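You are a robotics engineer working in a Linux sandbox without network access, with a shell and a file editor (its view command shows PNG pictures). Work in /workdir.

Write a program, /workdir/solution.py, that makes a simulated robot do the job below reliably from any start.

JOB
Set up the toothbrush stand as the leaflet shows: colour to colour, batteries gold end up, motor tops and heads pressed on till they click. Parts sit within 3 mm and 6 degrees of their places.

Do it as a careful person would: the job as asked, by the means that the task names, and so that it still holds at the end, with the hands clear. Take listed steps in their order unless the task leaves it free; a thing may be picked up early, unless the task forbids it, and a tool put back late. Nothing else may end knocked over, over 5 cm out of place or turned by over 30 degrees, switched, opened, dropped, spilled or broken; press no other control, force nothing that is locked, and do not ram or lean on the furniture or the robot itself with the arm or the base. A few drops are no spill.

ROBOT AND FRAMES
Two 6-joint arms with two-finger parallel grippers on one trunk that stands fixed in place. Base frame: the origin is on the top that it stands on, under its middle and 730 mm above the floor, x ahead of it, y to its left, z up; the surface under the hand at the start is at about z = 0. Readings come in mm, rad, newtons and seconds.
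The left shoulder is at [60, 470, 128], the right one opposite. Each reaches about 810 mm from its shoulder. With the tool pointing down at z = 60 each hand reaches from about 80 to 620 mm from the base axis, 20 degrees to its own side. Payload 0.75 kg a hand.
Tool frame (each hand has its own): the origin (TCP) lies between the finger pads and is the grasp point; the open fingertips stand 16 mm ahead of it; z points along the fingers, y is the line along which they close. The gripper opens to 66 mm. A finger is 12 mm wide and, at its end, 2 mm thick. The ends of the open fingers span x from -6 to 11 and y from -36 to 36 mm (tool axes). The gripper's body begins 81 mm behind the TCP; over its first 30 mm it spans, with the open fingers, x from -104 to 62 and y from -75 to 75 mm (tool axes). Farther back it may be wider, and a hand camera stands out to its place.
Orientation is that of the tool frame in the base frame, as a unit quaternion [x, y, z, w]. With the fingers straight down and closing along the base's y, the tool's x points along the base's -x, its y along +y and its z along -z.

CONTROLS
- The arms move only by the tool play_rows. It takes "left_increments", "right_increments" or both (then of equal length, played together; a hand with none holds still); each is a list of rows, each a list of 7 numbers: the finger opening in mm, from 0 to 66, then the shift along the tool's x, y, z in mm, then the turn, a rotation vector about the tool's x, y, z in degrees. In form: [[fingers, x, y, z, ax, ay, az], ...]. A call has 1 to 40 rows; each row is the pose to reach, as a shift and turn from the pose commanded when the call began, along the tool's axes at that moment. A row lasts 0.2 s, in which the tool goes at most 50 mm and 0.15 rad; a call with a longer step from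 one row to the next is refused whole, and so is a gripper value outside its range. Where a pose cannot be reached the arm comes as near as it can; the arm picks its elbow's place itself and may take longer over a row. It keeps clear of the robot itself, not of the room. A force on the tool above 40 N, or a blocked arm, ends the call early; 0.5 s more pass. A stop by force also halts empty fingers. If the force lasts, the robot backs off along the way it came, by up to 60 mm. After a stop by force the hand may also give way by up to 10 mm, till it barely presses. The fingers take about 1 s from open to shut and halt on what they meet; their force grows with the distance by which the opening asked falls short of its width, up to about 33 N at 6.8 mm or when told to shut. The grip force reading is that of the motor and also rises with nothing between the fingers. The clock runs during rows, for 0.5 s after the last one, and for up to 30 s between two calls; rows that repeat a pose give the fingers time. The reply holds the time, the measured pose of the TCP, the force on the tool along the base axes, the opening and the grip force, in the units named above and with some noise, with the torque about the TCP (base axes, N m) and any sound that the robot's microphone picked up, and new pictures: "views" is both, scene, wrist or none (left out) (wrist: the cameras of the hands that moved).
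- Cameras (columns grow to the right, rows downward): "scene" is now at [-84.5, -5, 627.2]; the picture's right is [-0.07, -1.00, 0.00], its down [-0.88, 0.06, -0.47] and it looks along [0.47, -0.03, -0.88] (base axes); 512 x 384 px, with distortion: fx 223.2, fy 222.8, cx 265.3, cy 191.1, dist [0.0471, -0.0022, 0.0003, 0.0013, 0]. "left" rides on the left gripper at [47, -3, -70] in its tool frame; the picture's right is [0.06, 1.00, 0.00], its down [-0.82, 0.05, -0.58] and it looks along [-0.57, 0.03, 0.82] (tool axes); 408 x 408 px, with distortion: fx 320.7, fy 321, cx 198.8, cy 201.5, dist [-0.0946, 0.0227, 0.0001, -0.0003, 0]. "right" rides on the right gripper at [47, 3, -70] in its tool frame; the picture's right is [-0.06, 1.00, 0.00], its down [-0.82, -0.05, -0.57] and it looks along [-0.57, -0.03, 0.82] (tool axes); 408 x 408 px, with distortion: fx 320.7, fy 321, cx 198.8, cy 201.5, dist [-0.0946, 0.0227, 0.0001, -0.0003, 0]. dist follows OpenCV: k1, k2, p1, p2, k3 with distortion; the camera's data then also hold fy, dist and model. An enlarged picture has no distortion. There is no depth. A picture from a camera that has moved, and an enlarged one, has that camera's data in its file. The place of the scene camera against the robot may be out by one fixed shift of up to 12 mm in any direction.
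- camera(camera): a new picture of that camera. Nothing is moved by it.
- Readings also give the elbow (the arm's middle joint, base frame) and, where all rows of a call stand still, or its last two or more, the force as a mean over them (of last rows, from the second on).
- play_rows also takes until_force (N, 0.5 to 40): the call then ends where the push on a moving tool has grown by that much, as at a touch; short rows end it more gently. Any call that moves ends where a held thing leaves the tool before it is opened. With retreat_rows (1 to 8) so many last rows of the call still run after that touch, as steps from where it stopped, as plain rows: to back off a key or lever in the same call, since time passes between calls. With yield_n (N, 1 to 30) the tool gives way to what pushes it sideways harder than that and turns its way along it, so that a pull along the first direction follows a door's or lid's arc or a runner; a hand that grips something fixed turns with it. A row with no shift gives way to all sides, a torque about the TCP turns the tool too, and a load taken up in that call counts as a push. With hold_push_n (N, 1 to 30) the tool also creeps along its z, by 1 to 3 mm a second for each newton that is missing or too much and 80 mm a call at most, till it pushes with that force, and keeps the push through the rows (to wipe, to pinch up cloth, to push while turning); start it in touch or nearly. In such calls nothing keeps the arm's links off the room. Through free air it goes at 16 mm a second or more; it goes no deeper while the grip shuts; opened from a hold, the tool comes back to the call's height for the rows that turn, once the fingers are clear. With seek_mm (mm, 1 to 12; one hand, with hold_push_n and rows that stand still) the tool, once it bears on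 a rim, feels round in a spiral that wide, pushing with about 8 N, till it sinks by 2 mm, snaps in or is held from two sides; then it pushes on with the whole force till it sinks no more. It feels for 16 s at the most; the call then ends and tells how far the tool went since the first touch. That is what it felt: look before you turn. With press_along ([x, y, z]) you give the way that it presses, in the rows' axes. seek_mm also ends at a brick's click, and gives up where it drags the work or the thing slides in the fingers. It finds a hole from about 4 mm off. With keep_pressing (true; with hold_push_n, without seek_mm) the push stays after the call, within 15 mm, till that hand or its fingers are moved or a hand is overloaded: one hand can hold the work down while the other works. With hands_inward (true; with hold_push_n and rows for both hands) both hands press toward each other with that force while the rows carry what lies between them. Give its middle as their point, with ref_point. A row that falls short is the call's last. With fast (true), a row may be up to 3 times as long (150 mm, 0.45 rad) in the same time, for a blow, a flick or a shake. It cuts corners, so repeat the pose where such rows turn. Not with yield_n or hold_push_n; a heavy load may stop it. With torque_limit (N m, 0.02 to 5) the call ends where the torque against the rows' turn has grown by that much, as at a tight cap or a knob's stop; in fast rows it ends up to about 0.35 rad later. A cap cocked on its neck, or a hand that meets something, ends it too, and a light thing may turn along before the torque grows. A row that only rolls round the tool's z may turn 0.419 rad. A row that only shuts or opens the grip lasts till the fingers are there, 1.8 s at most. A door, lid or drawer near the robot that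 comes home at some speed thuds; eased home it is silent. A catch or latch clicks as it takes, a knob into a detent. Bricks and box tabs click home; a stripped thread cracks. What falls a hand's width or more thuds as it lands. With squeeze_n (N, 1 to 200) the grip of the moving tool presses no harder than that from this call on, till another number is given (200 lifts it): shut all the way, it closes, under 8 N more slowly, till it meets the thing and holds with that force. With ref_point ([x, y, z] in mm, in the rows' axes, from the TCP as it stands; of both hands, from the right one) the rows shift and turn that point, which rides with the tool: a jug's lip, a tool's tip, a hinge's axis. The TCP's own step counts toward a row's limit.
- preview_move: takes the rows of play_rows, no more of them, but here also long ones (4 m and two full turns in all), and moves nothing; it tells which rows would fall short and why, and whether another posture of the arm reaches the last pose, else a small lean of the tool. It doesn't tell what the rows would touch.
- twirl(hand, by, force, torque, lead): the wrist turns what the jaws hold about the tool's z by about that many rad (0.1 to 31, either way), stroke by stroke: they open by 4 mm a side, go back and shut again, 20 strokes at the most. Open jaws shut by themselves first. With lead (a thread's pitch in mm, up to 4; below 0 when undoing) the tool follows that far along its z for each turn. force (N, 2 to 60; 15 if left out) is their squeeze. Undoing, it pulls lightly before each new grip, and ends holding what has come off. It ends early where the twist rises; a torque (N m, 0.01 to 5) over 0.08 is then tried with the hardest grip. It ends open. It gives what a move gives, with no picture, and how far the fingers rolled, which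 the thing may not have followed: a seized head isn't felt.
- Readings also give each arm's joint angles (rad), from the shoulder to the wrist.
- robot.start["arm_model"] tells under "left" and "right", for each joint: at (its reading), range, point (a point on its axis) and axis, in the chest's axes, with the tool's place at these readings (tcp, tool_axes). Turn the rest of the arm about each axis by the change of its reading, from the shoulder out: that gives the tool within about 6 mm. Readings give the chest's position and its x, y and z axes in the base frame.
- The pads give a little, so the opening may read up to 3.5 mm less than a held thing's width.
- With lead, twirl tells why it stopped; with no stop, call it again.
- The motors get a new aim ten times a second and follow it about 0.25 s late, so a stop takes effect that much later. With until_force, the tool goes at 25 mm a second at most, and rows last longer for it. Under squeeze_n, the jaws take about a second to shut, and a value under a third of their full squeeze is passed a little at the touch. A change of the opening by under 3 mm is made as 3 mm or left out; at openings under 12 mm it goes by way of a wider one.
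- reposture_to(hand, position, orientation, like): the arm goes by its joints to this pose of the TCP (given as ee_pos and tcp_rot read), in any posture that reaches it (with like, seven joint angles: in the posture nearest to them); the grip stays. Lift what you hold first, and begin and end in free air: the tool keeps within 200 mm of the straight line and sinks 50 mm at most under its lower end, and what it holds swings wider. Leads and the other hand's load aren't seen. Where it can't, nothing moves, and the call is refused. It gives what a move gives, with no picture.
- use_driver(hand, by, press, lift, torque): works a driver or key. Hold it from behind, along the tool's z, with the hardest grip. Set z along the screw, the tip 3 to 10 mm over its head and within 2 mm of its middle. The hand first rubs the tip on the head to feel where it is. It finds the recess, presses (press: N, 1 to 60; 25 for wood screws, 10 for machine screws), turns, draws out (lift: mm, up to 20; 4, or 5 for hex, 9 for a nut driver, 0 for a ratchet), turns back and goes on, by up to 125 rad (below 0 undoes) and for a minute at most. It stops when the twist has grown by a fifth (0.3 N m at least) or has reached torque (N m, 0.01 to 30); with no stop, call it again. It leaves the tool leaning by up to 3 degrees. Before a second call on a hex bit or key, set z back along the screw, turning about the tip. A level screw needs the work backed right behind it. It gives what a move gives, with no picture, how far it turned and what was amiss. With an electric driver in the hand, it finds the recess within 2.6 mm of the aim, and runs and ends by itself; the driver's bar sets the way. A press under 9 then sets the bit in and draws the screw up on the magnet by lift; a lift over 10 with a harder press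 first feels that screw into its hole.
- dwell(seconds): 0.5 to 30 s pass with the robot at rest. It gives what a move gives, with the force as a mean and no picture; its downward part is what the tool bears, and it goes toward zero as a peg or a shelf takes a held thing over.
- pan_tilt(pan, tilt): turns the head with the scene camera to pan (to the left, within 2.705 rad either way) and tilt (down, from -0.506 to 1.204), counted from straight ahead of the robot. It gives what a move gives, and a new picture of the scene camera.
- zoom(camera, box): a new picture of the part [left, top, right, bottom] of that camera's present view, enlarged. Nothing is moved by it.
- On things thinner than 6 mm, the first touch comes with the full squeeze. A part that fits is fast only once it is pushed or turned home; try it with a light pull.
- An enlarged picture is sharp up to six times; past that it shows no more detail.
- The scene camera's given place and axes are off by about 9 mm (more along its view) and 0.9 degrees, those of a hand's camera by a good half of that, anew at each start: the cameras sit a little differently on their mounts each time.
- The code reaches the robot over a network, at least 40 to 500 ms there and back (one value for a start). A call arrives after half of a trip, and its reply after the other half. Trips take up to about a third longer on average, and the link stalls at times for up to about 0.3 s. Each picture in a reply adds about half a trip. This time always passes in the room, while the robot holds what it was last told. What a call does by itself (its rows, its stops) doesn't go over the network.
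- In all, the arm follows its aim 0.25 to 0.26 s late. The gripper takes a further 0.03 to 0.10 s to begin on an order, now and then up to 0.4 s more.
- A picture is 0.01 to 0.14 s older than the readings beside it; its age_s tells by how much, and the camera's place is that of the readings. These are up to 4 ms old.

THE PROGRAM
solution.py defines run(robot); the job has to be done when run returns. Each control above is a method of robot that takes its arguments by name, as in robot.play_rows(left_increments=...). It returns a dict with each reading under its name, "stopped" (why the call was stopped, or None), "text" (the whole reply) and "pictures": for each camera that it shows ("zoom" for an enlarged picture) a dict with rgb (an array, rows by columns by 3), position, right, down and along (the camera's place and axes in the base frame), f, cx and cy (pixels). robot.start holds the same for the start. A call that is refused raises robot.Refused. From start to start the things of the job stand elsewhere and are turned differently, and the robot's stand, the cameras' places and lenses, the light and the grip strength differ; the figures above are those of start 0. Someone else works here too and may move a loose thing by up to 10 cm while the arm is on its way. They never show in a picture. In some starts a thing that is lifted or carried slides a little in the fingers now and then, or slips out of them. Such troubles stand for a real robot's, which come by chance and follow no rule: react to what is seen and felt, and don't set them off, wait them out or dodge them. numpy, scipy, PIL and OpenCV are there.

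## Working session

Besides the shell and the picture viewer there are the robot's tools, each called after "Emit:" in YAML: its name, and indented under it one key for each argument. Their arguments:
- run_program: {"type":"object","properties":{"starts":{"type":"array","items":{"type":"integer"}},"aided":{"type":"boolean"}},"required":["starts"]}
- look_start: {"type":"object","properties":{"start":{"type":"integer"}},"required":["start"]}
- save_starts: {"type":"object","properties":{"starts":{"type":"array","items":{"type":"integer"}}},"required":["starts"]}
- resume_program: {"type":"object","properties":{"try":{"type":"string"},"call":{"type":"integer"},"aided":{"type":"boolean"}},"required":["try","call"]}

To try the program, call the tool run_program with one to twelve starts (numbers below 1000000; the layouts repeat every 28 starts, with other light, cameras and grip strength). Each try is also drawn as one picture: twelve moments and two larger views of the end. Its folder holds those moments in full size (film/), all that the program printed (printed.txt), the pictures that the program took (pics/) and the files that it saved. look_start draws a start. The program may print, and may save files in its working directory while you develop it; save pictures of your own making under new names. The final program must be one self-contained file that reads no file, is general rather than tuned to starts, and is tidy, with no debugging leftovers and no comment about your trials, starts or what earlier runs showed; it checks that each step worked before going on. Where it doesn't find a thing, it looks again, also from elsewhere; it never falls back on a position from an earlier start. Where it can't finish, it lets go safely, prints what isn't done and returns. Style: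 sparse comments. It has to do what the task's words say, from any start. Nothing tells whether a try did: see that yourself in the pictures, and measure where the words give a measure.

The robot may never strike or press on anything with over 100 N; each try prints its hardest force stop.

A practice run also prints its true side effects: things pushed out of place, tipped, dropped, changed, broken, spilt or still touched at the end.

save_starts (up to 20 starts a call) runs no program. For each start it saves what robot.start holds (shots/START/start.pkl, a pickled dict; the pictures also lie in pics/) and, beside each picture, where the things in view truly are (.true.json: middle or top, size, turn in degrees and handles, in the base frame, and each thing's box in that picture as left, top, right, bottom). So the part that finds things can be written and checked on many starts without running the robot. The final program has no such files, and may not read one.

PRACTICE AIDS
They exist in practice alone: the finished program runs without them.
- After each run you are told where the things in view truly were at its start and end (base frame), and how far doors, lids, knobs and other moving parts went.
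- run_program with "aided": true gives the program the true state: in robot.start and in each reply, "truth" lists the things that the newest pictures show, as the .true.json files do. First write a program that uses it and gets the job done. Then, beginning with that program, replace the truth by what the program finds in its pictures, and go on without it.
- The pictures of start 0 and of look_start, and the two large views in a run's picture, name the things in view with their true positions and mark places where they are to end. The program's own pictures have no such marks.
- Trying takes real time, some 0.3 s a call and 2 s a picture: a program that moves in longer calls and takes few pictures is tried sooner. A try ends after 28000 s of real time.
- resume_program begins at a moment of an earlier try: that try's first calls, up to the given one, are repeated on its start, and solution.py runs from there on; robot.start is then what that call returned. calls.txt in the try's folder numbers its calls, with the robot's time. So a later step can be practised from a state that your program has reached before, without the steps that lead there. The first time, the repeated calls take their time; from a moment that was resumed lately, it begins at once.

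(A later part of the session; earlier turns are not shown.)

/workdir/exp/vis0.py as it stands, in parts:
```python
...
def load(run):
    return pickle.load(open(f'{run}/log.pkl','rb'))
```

```bash
cd /workdir && ls . src exp runs && cat src/01_base.py src/02_shapes.py
```

```text
.:
exp
mont.py
pics
runs
shots
solution.py
src
start0

exp:
ba1.py
base.py
e1.py
e2.py
e3.py
e4.py
e5.py
kin.py
ortho.py
plot.py
vis0.py

runs:
002_start1
003_start0
005_start0
006_start0
007_start0
008_start0
009_start0
009_start1
009_start2
009_start3
009_start4
009_start5
009_start6
009_start7
009_start8
009_start9

src:
01_base.py
02_shapes.py
"""Sets up the toothbrush stand: beaker and tube, handles, batteries, motor tops, heads.

Every thing has a solid model whose outline is fitted to the pictures. One Kalman filter holds
the poses of the things together with the errors of the cameras and of the arms' readings.
Lengths are in mm and angles in rad.
"""
import itertools

import cv2
import numpy as np
from scipy.spatial.transform import Rotation

DEG = np.pi / 180
EX, EY, EZ = np.eye(3)


class Trouble(Exception):
    """A step did not work as planned."""


def unit(v):
    return v / np.maximum(np.linalg.norm(v, axis=-1, keepdims=True), 1e-12)


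def turn(vector):
    return Rotation.from_rotvec(np.array(vector, float)).as_matrix()


def turn_of(R):
    return Rotation.from_matrix(R).as_rotvec()


def pose(R=np.eye(3), p=(0, 0, 0)):
    R, p = np.asarray(R, float), np.asarray(p, float)
    T = np.zeros(np.broadcast_shapes(R.shape[:-2], p.shape[:-1]) + (4, 4))
    T[..., :3, :3], T[..., :3, 3], T[..., 3, 3] = R, p, 1
    return T


def flat(x, y, yaw=0.0, z=0.0):
    return pose(turn(EZ * yaw), (x, y, z))


def moved(T, by):
    return pose(T[..., :3, :3], T[..., :3, 3] + by)


def inverse(T):
    R = np.swapaxes(T[..., :3, :3], -1, -2)
    return pose(R, -(R @ T[..., :3, 3:])[..., 0])


def apply(T, points):
    return points @ np.swapaxes(T[..., :3, :3], -1, -2) + T[..., None, :3, 3]


def point(T, local):
    return T[..., :3, :3] @ np.asarray(local, float) + T[..., :3, 3]


def frame(z, x):
    """Rotation with the given z axis and with its x axis as near as may be to x."""
    z, x = np.broadcast_arrays(unit(np.asarray(z, float)), x)
    y = unit(np.cross(z, x + [1e-7, 2e-7, 3e-7]))
    return np.stack([np.cross(y, z), y, z], -1)


def adjoint(T):
    """Maps a small shift and turn in T's axes to a twist in the axes of T's parent."""
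    A = np.zeros((6, 6))
    A[:3, :3] = A[3:, 3:] = T[:3, :3]
    A[:3, 3:] = np.cross(T[:3, 3], T[:3, :3].T).T
    return A


def yaw_of(T):
    return np.arctan2(T[..., 1, 0], T[..., 0, 0])


def tilt_of(T):
    return np.arccos(np.clip(T[..., 2, 2], -1, 1))


def wrap(angle, period=2 * np.pi):
    return (angle + period / 2) % period - period / 2


def spread(shift, angle):
    """Standard deviations of a pose: three shifts in mm and three turns given in degrees."""
    return np.r_[np.broadcast_to(shift, 3), np.broadcast_to(angle, 3) * DEG]


# Solid models. A thing's z is its upright axis and its front is -x.

WOOD, BOARD, WHITE, BLACK, RED, YELLOW, GREEN, BLUE, TEAL, ORANGE, GOLD, OTHER = range(12)
COLOURS = {"red": RED, "yellow": YELLOW, "green": GREEN, "blue": BLUE}
ROW = {"red": 81.0, "yellow": 27.0, "green": -27.0, "blue": -81.0}
SIDES = 32
AROUND = np.arange(SIDES) * 2 * np.pi / SIDES
PLATE_Z, BOARD_Z, BOARD_HALF = 14.0, 8.0, 110.0
SOCKET_X, SOCKET_Z = -34.0, 44.0
BEAKER_AT, TUBE_AT = (28.0, 54.0), (28.0, -54.0)
LEAFLET_HALF, LEAFLET_RUN, LEAFLET_Z = 212.0, 90.0, 266.0


def ring(z, rx, ry=None, at=(0, 0)):
    ry = rx if ry is None else ry
    return np.c_[at[0] + rx * np.cos(AROUND), at[1] + ry * np.sin(AROUND), np.full(SIDES, z)]


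def square(z, x0, x1, y0, y1, corner=0.05):
    arc = np.linspace(0, np.pi / 2, SIDES // 4)
    middles = [(x1 - corner, y1 - corner), (x0 + corner, y1 - corner),
               (x0 + corner, y0 + corner), (x1 - corner, y0 + corner)]
    return np.vstack([np.c_[x + corner * np.cos(arc + i * np.pi / 2),
                            y + corner * np.sin(arc + i * np.pi / 2), np.full(len(arc), z)]
                      for i, (x, y) in enumerate(middles)])


def piece(low, high, side, bottom=None, top=None):
    return low, high, [side] * SIDES + [side if bottom is None else bottom,
                                        side if top is None else top]


def lathe(profile, at=(0, 0)):
    """Pieces from rows (z, radius, colour from here up to the next row)."""
    return [piece(ring(a[0], a[1], at=at), ring(b[0], b[1], at=at), a[2])
            for a, b in zip(profile, profile[1:])]


def patch(z, radius, colour, at=(0, 0)):
    return piece(ring(z - 0.03, radius, at=at), ring(z + 0.03, radius, at=at), colour)


def sideways(x, z, radius):
    return ring(x, radius)[:, [2, 0, 1]] + [0, 0, z]


class Shape:
    """Convex pieces, each spanned by two rings, with a colour class on every face."""

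    def __init__(self, pieces, blocks=()):
        self.low, self.high, self.colour = (np.array(v) for v in zip(*pieces))
        self.blocks = list(blocks)
        corners = np.concatenate([self.low, self.high], 1)
        middle = (self.low + self.high) / 2
        axis = unit(self.high.mean(1) - self.low.mean(1))[:, None]
        cap = unit(np.cross(self.low[:, 8] - self.low[:, 0], self.low[:, 16] - self.low[:, 0]))
        cap = (cap * np.sign((cap * axis[:, 0]).sum(1, keepdims=True)))[:, None]
        rise = self.high - self.low
        side = unit(np.cross(np.roll(middle, -1, 1) - middle, rise + np.roll(rise, -1, 1)))
        side *= np.sign((side * (middle - middle.mean(1, keepdims=True))).sum(2, keepdims=True))
        self.normal = np.concatenate([side, -cap, cap], 1)
        self.offset = (self.normal @ corners.transpose(0, 2, 1)).max(2)
        self.middles = corners.mean(1)
        self.radii = np.linalg.norm(corners - self.middles[:, None], axis=2).max(1)
        self.corners = corners.reshape(-1, 3)
        self.middle = (self.corners.min(0) + self.corners.max(0)) / 2
        self.radius = np.linalg.norm(self.corners - self.middle, axis=1).max()
        self.pitch = max(1.0, self.radius / 40)
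        rings = np.unique(np.concatenate([self.low, self.high]).round(4), axis=0)
        self.rim, self.rim_way = self.along(rings.reshape(-1, 3),
                                            np.roll(rings, -1, 1).reshape(-1, 3))

    def along(self, a, b):
        """Evenly spaced points on the segments from a to b, and their directions."""
        length = np.linalg.norm(b - a, axis=1)
        end = np.cumsum(length)
        s = np.arange(self.pitch / 2, end[-1], self.pitch)
        i = np.searchsorted(end, s)
        way = unit(b - a)[i]
        return b[i] - way * (end[i] - s)[:, None], way

    def outline(self, eye):
        """Points that may lie on an edge in a picture taken from eye, and the edges' directions."""
        facing = self.normal[:, :SIDES] @ eye > self.offset[:, :SIDES]
        change = facing != np.roll(facing, 1, 1)
        if not change.any():
            return self.rim, self.rim_way
        points, way = self.along(self.low[change], self.high[change])
        return np.vstack([self.rim, points]), np.vstack([self.rim_way, way])

    def cast(self, eye, rays):
        """For the rays that hit: their indices, the distances and the colours, farthest first."""
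        to = self.middles - eye
        reach = rays @ to.T
        i, j = np.nonzero((to ** 2).sum(1) - reach ** 2 < self.radii ** 2)
        slope = np.einsum("nfk,nk->nf", self.normal[j], rays[i])
        t = (self.offset - self.normal @ eye)[j] / np.where(np.abs(slope) < 1e-9, 1e-9, slope)
        enter = np.where(slope <= -1e-9, t, -np.inf)
        face, near = enter.argmax(1), enter.max(1)
        hit = np.nonzero((near > 0) & (near < np.where(slope > -1e-9, t, np.inf).min(1)))[0]
        hit = hit[np.argsort(-near[hit])]
        return i[hit], near[hit], self.colour[j[hit], face[hit]]

    def skin(self, count=350):
        """Points spread over the outside: places, normals times area, colours."""
        rng = np.random.default_rng(0)
        ways = unit(rng.normal(size=(count * 12, 3)))
        places, normals, colours = [], [], []
        for way in ways[:60]:
            eye = self.middle - way * 2000
            aim = self.middle + np.cross(ways, way) * rng.uniform(0, 1.3, (len(ways), 1)) ** 0.5 \
                * self.radius
            rays = unit(aim - eye)
            i, near, colour = self.cast(eye, rays)
            last = len(i) - 1 - np.unique(i[::-1], return_index=True)[1]
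            places.append(eye + rays[i[last]] * near[last, None])
            colours.append(colour[last])
        places, colours = np.vstack(places), np.concatenate(colours)
        cell = self.radius / np.sqrt(count) * 1.6
        keep = np.unique(np.floor(places / cell), axis=0, return_index=True)[1]
        places, colours = places[keep], colours[keep]
        depth = self.normal @ places.T - self.offset[..., None]
        j = np.abs(depth.max(1)).argmin(0)
        normals = self.normal[j, depth[j, :, np.arange(len(j))].argmax(1)]
        return places, normals * cell ** 2 / np.abs(normals).sum(1, keepdims=True), colours


def post(z0, z1, r0, r1=None, at=(0, 0)):
    """An upright cone as an obstacle."""
    return "post", np.array([at[0], at[1], (z0 + z1) / 2]), (r0, r0 if r1 is None else r1, z1 - z0)


def box(x0, x1, y0, y1, z0, z1):
    return "box", np.array([x0 + x1, y0 + y1, z0 + z1]) / 2, np.array([x1 - x0, y1 - y0, z1 - z0]) / 2


def handle_shape(colour):
    return Shape(lathe([(0, 13, WHITE), (33, 13, colour), (69, 13, WHITE), (78, 13)])
                 + [patch(78, 7.5, OTHER)], [post(0, 78, 13)])


def battery_shape():
    return Shape(lathe([(0, 7, BLACK), (36, 7, GOLD), (48.7, 7)])
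                 + [piece(ring(48.7, 7), ring(49.2, 6.5), OTHER), piece(ring(49.2, 2.7), ring(50.5, 2.7), OTHER)],
                 [post(0, 50, 7)])


def top_shape(colour):
    return Shape(lathe([(0, 13, colour), (29, 13, WHITE), (38, 11.3, WHITE), (45, 7.5)])
                 + lathe([(45, 2, WHITE), (59, 2)]),
                 [post(0, 34, 13), post(34, 45, 12.5, 8), post(45, 59, 2)])


def head_shape(colour):
    return Shape(lathe([(0, 6.5, colour), (16, 6.5, WHITE), (35, 4.2, WHITE), (55, 3.5)])
                 + [piece(sideways(-3, 59.5, 6.7), sideways(3.7, 59.5, 6.7), WHITE),
                    piece(sideways(-10.3, 59.5, 5.6), sideways(-3, 59.5, 5.6), WHITE, OTHER)],
                 [post(0, 16, 6.5), post(16, 53, 6.5, 3.3), box(-10.5, 3.7, -6.5, 6.5, 53, 66)])


def beaker_shape():
    return Shape(lathe([(0, 24, ORANGE), (75, 28)]), [post(0, 75, 24, 28)])


def tube_shape():
    rows = [(16, 14.5, 14.5), (40, 13.4, 16.2), (63, 10.6, 18), (87, 6, 19.8), (110, 0.6, 21.5)]
    body = [piece(ring(*a), ring(*b), TEAL) for a, b in zip(rows, rows[1:])]
    return Shape(lathe([(0, 14, WHITE), (16, 14)]) + body,
                 [post(0, 45, 14.5, 16), box(-12.5, 12.5, -18, 18, 45, 66),
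                  box(-9.5, 9.5, -19.5, 19.5, 66, 84), box(-6, 6, -21, 21, 84, 98),
                  box(-3.5, 3.5, -21.5, 21.5, 98, 110)])


def stand_shape():
    def plate(z, inset):
        return square(z, -62.5 + inset, 62.5 - inset, -110 + inset, 110 - inset, 4 - inset)

    pieces = [piece(plate(0, 0), plate(PLATE_Z - 1.5, 0), WHITE),
              piece(plate(PLATE_Z - 1.5, 0), plate(PLATE_Z, 1.5), WHITE)]
    blocks = [box(-62.5, 62.5, -110, 110, 0, PLATE_Z)]
    cups = [((SOCKET_X, ROW[name]), 18.2, SOCKET_Z, colour) for name, colour in COLOURS.items()]
    for at, radius, z, colour in cups + [(BEAKER_AT, 28.6, 24, WHITE), (TUBE_AT, 18.5, 32, WHITE)]:
        pieces += lathe([(PLATE_Z, radius, colour), (z, radius)], at)
        blocks.append(post(PLATE_Z, z, radius, at=at))
    return Shape(pieces, blocks)


def board_shape(radius, z):
    """A parts board with its row of holders or pins."""
    h = BOARD_HALF
    return Shape([piece(square(0, -h, h, -h, h), square(BOARD_Z, -h, h, -h, h), BOARD)],
                 [box(-h, h, -h, h, 0, BOARD_Z)]
                 + [post(BOARD_Z, z, radius, at=(-70, y)) for y in ROW.values()])


def leaflet_shape():
    h, run = LEAFLET_HALF, LEAFLET_RUN
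    return Shape([piece(square(0, 0, 2 * run, -h, h), square(LEAFLET_Z, run - 1, run + 1, -h, h),
                        WHITE)], [("tent", np.array([run, 0, 0]), (run, h, LEAFLET_Z))])


FINGER = [(16, -1, 9, 0, 1.8), (-36, -20.5, 22, 4.3, 22), (-50, -26, 32, 5.5, 27),
          (-80, -26, 32, 5.5, 27)]


def fingers_shape(opening):
    """Both fingers in the tool frame, from rows (z, x0, x1, inner face, outer face)."""
    pieces = []
    for side in (1, -1):
        rings = [square(z, x0, x1, *sorted([side * (opening / 2 + a), side * (opening / 2 + b)]))
                 for z, x0, x1, a, b in FINGER]
        pieces += [piece(low, high, OTHER if i else BLACK)
                   for i, (high, low) in enumerate(zip(rings, rings[1:]))]
    return Shape(pieces)
```

```bash
cd /workdir && cat exp/base.py exp/kin.py exp/vis0.py exp/e5.py mont.py exp/plot.py
```

```text
import numpy as np, pickle, time, os
from scipy.spatial.transform import Rotation as Rot
DOWN=np.array([[-1.,0,0],[0,1,0],[0,0,-1]])
def rz(d): return Rot.from_euler('z',d,degrees=True).as_matrix()
def ry(d): return Rot.from_euler('y',d,degrees=True).as_matrix()
def rx(d): return Rot.from_euler('x',d,degrees=True).as_matrix()
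np.set_printoptions(precision=2,suppress=True,linewidth=160)
class Bot:
    def __init__(s,robot):
        s.r=robot; s.last=robot.start; s.log=[('start',{},robot.start)]
        s.cmd={h:s.pose(h) for h in('left','right')}
        s.grip={h:robot.start[h+'_gripper_width'] for h in ('left','right')}
    def pose(s,h):
        return np.array(s.last[h+'_ee_pos'],float),Rot.from_quat(s.last[h+'_tcp_rot']).as_matrix()
    def call(s,name,**k):
        r=getattr(s.r,name)(**k)
        if 'left_ee_pos' in r: s.last=r
        s.log.append((name,dict(k,cmd=dict(s.cmd),state={a:b for a,b in s.last.items() if a not in('pictures','arm_model')}),r))
        return r
    def path(s,h,poses,grip=None,**k):
        if grip is not None: s.grip[h]=grip
        for i in range(0,len(poses),40):
            p0,R0=s.cmd[h]
            rows=[[float(s.grip[h])]+[float(v) for v in R0.T@(p-p0)]+[float(v) for v in Rot.from_matrix(R0.T@R).as_rotvec(degrees=True)] for p,R in poses[i:i+40]]
            s.cmd[h]=poses[i:i+40][-1]
            r=s.call('play_rows',**{h+'_increments':rows},**k)
            if r['stopped']: print('STOP',r['stopped'])
        return r
    def line(s,a,b,step=40,astep=7):
        rv=Rot.from_matrix(a[1].T@b[1]).as_rotvec()
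        n=int(max(1,np.ceil(np.linalg.norm(b[0]-a[0])/step),np.ceil(np.degrees(np.linalg.norm(rv))/astep)))
        return [(a[0]+(b[0]-a[0])*i/n,a[1]@Rot.from_rotvec(rv*i/n).as_matrix()) for i in range(1,n+1)]
    def move(s,h,p,R=None,grip=None,step=40,hold=0,**k):
        R=s.cmd[h][1] if R is None else R
        L=s.line(s.cmd[h],(np.array(p,float),R),step)
        return s.path(h,L+[L[-1]]*hold,grip,**k)
    def err(s,h):
        p,R=s.pose(h)
        return np.r_[p-s.cmd[h][0],Rot.from_matrix(R@s.cmd[h][1].T).as_rotvec(degrees=True)]
    def save(s): pickle.dump(s.log,open('log.pkl','wb'))
def rotv(v):
    return Rot.from_rotvec(v).as_matrix()
J6=[0,1,3,4,5,6]
class Kin:
    def __init__(s,start,h):
        m=start['arm_model'][h]; C=np.array(start['chest position']); A=np.array(start['chest axes']).T
        s.at=np.array(m['at'])[J6]; s.rng=np.array(m['range'])[J6]
        s.pt=np.array(m['point'])[J6]@A.T+C; s.ax=np.array(m['axis'])[J6]@A.T
        s.ax/=np.linalg.norm(s.ax,axis=1)[:,None]
        s.tcp=A@np.array(m['tcp'])+C; s.R=Rot.from_matrix(A@np.array(m['tool_axes']).T).as_matrix()
    def fk(s,q,jac=False):
        R=np.eye(3); t=np.zeros(3); P=[];A=[]
        for i in range(6):
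            a=R@s.ax[i]; p=R@s.pt[i]+t; P.append(p);A.append(a)
            D=rotv(a*(q[i]-s.at[i])); R=D@R; t=D@(t-p)+p
        x=R@s.tcp+t
        if jac:
            P=np.array(P);A=np.array(A)
            return x,R@s.R,np.vstack([np.cross(A,x-P).T,A.T]),P
        return x,R@s.R
    def ik(s,p,R,q):
        q=np.array(q,float)
        for i in range(30):
            x,Q,J,_=s.fk(q,True)
            e=np.r_[p-x,Rot.from_matrix(R@Q.T).as_rotvec()]
            d=np.linalg.lstsq(J,e,rcond=None)[0]; d*=min(1,0.4/max(1e-9,abs(d).max())); q+=d
            if abs(d).max()<1e-6: break
        return q
import cv2
from scipy.optimize import least_squares
class View:
    def __init__(s,pic):
        s.R=Rot.from_matrix(np.array([pic['right'],pic['down'],pic['along']],float).T).as_matrix()
        s.p=np.array(pic['position'],float); s.f=pic['f']; s.fy=pic.get('fy',s.f); s.c=np.array([pic['cx'],pic['cy']])
        s.k=np.array(pic.get('dist',[0]*5),float); s.rgb=pic['rgb']; s.im=pic['rgb'].astype(np.float32)
    def px(s,X,R=None,p=None):
        C=(X-(s.p if p is None else p))@(s.R if R is None else R)
        x=C[...,0]/C[...,2]; y=C[...,1]/C[...,2]; r=x*x+y*y; k=s.k
        g=1+r*(k[0]+r*(k[1]+r*k[4]))
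        return np.stack([s.f*(x*g+2*k[2]*x*y+k[3]*(r+2*x*x)),s.fy*(y*g+k[2]*(r+2*y*y)+2*k[3]*x*y)],-1)+s.c
    def ray(s,uv):
        n=cv2.undistortPoints(np.array(uv,float).reshape(-1,1,2),np.array([[s.f,0,s.c[0]],[0,s.fy,s.c[1]],[0,0,1]]),s.k).reshape(-1,2)
        return np.c_[n,np.ones(len(n))]@s.R.T
    def hit(s,uv,z):
        d=s.ray(uv); return s.p+d*((z-s.p[2])/d[:,2:3])
    def edges(s,uv,n,L):
        o=np.arange(-L-1,L+1.01,0.25); t=n[:,::-1]*[1,-1]
        P=uv[:,None]+o[None,:,None]*n[:,None]
        I=sum(cv2.remap(s.im,(P+a*t[:,None]).astype(np.float32),None,cv2.INTER_CUBIC) for a in(-1,0,1))/3
        D=np.linalg.norm(I[:,8:]-I[:,:-8],axis=2); o=o[4:-4]
        i=np.clip(np.argmax(D*np.exp(-0.5*(o/L)**2),1),1,len(o)-2); a=np.arange(len(uv))
        for _ in range(3): i=np.clip(i+(D[a,i+1]>D[a,i]).astype(int)-(D[a,i-1]>D[a,i]),1,len(o)-2)
        den=D[a,i-1]-2*D[a,i]+D[a,i+1]
        d=o[i]+0.25*np.clip(0.5*(D[a,i-1]-D[a,i+1])/np.minimum(den,-1e-6),-1,1)
        h,w=s.im.shape[:2]
        ok=(uv.min(1)>L+2)&(uv[:,0]<w-L-3)&(uv[:,1]<h-L-3)&(den<0)
        return d,D[a,i]*ok
def load(run):
    return pickle.load(open(f'{run}/log.pkl','rb'))
def run(robot):
    b=Bot(robot)
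    def rep(h,p,R):
        r=b.call('reposture_to',hand=h,position=[float(v) for v in p],orientation=Rot.from_matrix(R).as_quat().tolist()); b.cmd[h]=(np.array(p,float),R); return r
    for h,s in(('left',1),('right',-1)):
        p,R=b.pose(h)
        b.move(h,[250,s*470,270],DOWN)
    r=b.call('pan_tilt',pan=0.15,tilt=1.0)
    v=View(r['pictures']['scene'])
    F=1100;w=512*v.f/F/2;hh=w*.75
    for j in(-.5,.5):
        for i in(-1.5,-.5,.5,1.5):
            u=v.px(v.p+v.R@np.array([i*500/F,j*376/F,1]))
            b.call('zoom',camera='scene',box=[float(a) for a in(u[0]-w,u[1]-hh,u[0]+w,u[1]+hh)])
    b.save()
import sys
from PIL import Image
def mont(files,out,cols=2,scale=1.0):
    ims=[Image.open(f).convert('RGB') for f in files]
    ims=[i.resize((int(i.width*scale),int(i.height*scale)),Image.LANCZOS) for i in ims]
    w=max(i.width for i in ims);h=max(i.height for i in ims)
    rows=(len(ims)+cols-1)//cols
    M=Image.new('RGB',(w*cols,h*rows))
    for k,i in enumerate(ims): M.paste(i,((k%cols)*w,(k//cols)*h))
    M.save(out)
if __name__=='__main__':
    mont(sys.argv[4:],sys.argv[1],int(sys.argv[2]),float(sys.argv[3]))
import cv2,numpy as np
COL=[(200,0,0),(0,150,0),(0,0,220),(200,0,200),(0,160,200),(150,150,0),(0,0,0)]
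def plot(series,title='',w=400,h=260):
    im=np.full((h,w,3),255,np.uint8)
    xs=np.concatenate([s[0] for s in series]);ys=np.concatenate([s[1] for s in series])
    x0,x1,y0,y1=xs.min(),xs.max()+1e-9,ys.min(),ys.max()+1e-9
    f=lambda x,y:np.c_[45+(np.array(x)-x0)/(x1-x0)*(w-55),h-20-(np.array(y)-y0)/(y1-y0)*(h-40)].astype(np.int32)
    for v in np.linspace(y0,y1,5):
        p=f([x0,x1],[v,v]);cv2.line(im,tuple(p[0]),tuple(p[1]),(225,225,225));cv2.putText(im,'%.2f'%v,(0,p[0][1]+4),0,.38,(0,0,0))
    for v in np.linspace(x0,x1,5):
        p=f([v,v],[y0,y1]);cv2.line(im,tuple(p[0]),tuple(p[1]),(225,225,225));cv2.putText(im,'%.1f'%v,(p[0][0]-14,h-5),0,.38,(0,0,0))
    for i,s in enumerate(series):
        p=f(s[0],s[1])
        if len(s)<3: cv2.polylines(im,[p],False,COL[i%7],1,cv2.LINE_AA)
        for q in p: cv2.circle(im,tuple(q),2,COL[i%7],-1)
    cv2.putText(im,title,(50,14),0,.45,(0,0,0));return im
def grid(ims,cols,out='/tmp/a.png',rgb=False):
    h=max(i.shape[0] for i in ims);w=max(i.shape[1] for i in ims)
    ims=[cv2.copyMakeBorder(i,0,h-i.shape[0],0,w-i.shape[1],0) for i in ims]
    ims=ims+[ims[0]*0]*(-len(ims)%cols)
    M=np.vstack([np.hstack(ims[i:i+cols]) for i in range(0,len(ims),cols)])
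    cv2.imwrite(out,M[...,::-1] if rgb else M)
```

```bash
cd /workdir && ls runs/009_start0/pics runs/005_start0/pics | head -80; python3 - <<'E'
import pickle,numpy as np,cv2
L=pickle.load(open('runs/009_start3/log.pkl','rb'))
ims=[r['pictures']['zoom'] for n,k,r in L if n=='zoom']
p=ims[0];print({k:(v if k!='rgb' else v.shape) for k,v in p.items()})
M=np.zeros((752,2000,3),np.uint8)
for p in ims:
    s=1100/p['f']
    A=np.array([[s,0,1000-s*p['cx']],[0,s,376-s*p['cy']]])
    cv2.warpAffine(p['rgb'],A,(2000,752),M,cv2.INTER_LINEAR,cv2.BORDER_TRANSPARENT)
cv2.imwrite('/tmp/a.png',M[...,::-1])
E
```

```text
runs/005_start0/pics:
000_left.json
000_left.png
000_right.json
000_right.png
000_scene.json
000_scene.png
004_scene.json
004_scene.png
005_zoom.json
005_zoom.png
006_zoom.json
006_zoom.png
007_zoom.json
007_zoom.png
008_zoom.json
008_zoom.png
009_zoom.json
009_zoom.png
010_zoom.json
010_zoom.png
011_zoom.json
011_zoom.png
012_zoom.json
012_zoom.png
013_zoom.json
013_zoom.png
015_zoom.json
015_zoom.png
016_zoom.json
016_zoom.png
017_zoom.json
017_zoom.png
018_zoom.json
018_zoom.png
019_zoom.json
019_zoom.png
022_left.json
022_left.png
023_left.json
023_left.png
024_left.json
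024_left.png
026_left.json
026_left.png
027_left.json
027_left.png
028_left.json
028_left.png
030_left.json
030_left.png
031_left.json
031_left.png
033_left.json
033_left.png
034_left.json
034_left.png
036_left.json
036_left.png
037_left.json
037_left.png
038_left.json
038_left.png
040_left.json
040_left.png
045_right.json
045_right.png
046_right.json
046_right.png
048_right.json
048_right.png
049_right.json
049_right.png
050_right.json
050_right.png
052_right.json
052_right.png
053_right.json
053_right.png
055_right.json
{'position': array([-77.9,  12.3, 633.8]), 'right': array([ 0.1484, -0.9889,  0.    ]), 'down': array([-0.8329, -0.125 , -0.5391]), 'along': array([ 0.5331,  0.08  , -0.8423]), 'f': 1113.4, 'cx': 1010.5, 'cy': 383.5, 'age_s': 0.027, 'rgb': (384, 512, 3)}
```

View /tmp/a.png

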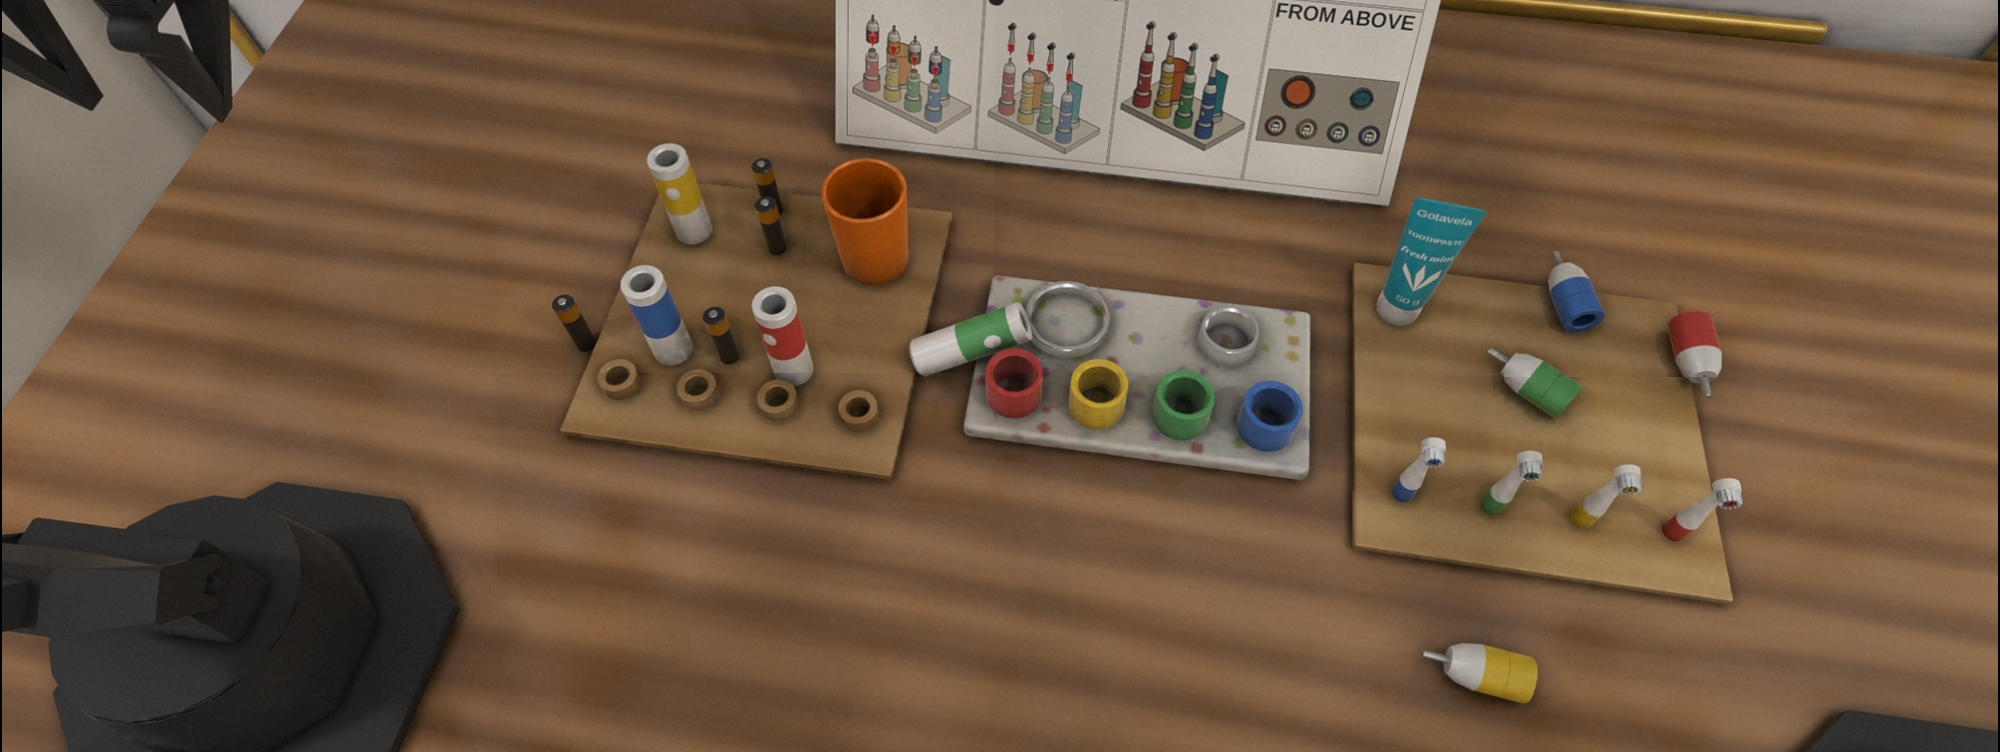

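```bash
cd /workdir && python3 - <<'E'
import cv2,numpy as np
M=cv2.imread('/tmp/a.png')[...,::-1].astype(np.float32)
l=np.log(M+8);F=np.stack([l[...,0]-l[...,1],l[...,1]-l[...,2],l.mean(2)],-1)
B={'wood':[(500,550,1300,700),(1750,150,1950,500)],'board':[(1370,340,1480,430),(820,290,900,380)],'white':[(925,345,955,360),(1130,300,1190,350),(780,360,800,372),(1455,650,1480,680)],
'black':[(722,345,732,358),(572,325,582,340),(768,230,778,248)],'red':[(778,325,798,350),(1678,318,1710,342),(995,395,1035,410)],'yellow':[(682,185,696,208),(1492,655,1530,690),(1080,405,1120,420)],
'green':[(965,330,982,350),(1545,380,1568,402),(1165,415,1205,430)],'blue':[(645,310,672,330),(1562,288,1590,305),(1250,428,1290,442)],'teal':[(1425,226,1460,236),(1440,262,1448,268)],'orange':[(845,225,900,270)],'inner':[(840,175,890,205)],'gold':[(710,325,724,334),(560,312,574,319),(762,214,776,222)]}
np.set_printoptions(precision=2,suppress=True)
for k,bs in B.items():
    print(k,*[str(np.median(F[b[1]:b[3],b[0]:b[2]].reshape(-1,3),0))+str(F[b[1]:b[3],b[0]:b[2]].reshape(-1,3).std(0)) for b in bs])
E
python3 mont.py /tmp/b.png 4 1 runs/005_start0/pics/0{22,26,33,38}_left.png $(ls runs/007_start0/pics/*zoom.png | head -4)
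```

```text
wood [0.29 0.32 4.53][0.02 0.03 0.1 ] [0.29 0.33 4.61][0.02 0.03 0.09]
board [0.22 0.38 4.67][0.02 0.03 0.08] [0.27 0.39 4.53][0.02 0.02 0.06]
white [0.03 0.03 5.29][0.01 0.01 0.05] [0.05 0.07 5.07][0.01 0.04 0.07] [0.06 0.07 4.96][0.04 0.01 0.06] [0.03 0.04 5.16][0.01 0.01 0.06]
black [0.2  0.22 3.51][0.03 0.04 0.05] [0.18 0.14 3.49][0.04 0.04 0.08] [0.2  0.21 3.47][0.03 0.05 0.07]
red [1.01 0.19 4.24][0.17 0.03 0.15] [0.92 0.1  4.36][0.03 0.02 0.1 ] [0.86 0.12 4.26][0.07 0.02 0.06]
yellow [0.23 1.27 4.48][0.01 0.04 0.03] [0.18 0.97 4.73][0.01 0.09 0.07] [0.21 0.98 4.6 ][0.02 0.12 0.09]
green [-0.44  0.42  4.68][0.03 0.03 0.1 ] [-0.46  0.44  4.55][0.02 0.02 0.05] [-0.42  0.46  4.41][0.06 0.05 0.11]
blue [-0.37 -0.41  4.37][0.03 0.01 0.03] [-0.38 -0.41  4.49][0.02 0.01 0.07] [-0.32 -0.38  4.43][0.05 0.04 0.1 ]
teal [-1.11 -0.07  4.41][0.08 0.01 0.03] [-0.72 -0.02  4.42][0.13 0.01 0.06]
orange [0.68 1.18 4.15][0.03 0.12 0.06]
inner [0.79 1.44 3.55][0.04 0.16 0.16]
gold [0.45 1.21 4.03][0.04 0.2  0.07] [0.49 1.32 3.93][0.04 0.24 0.07] [0.51 1.4  3.92][0.03 0.15 0.06]
```

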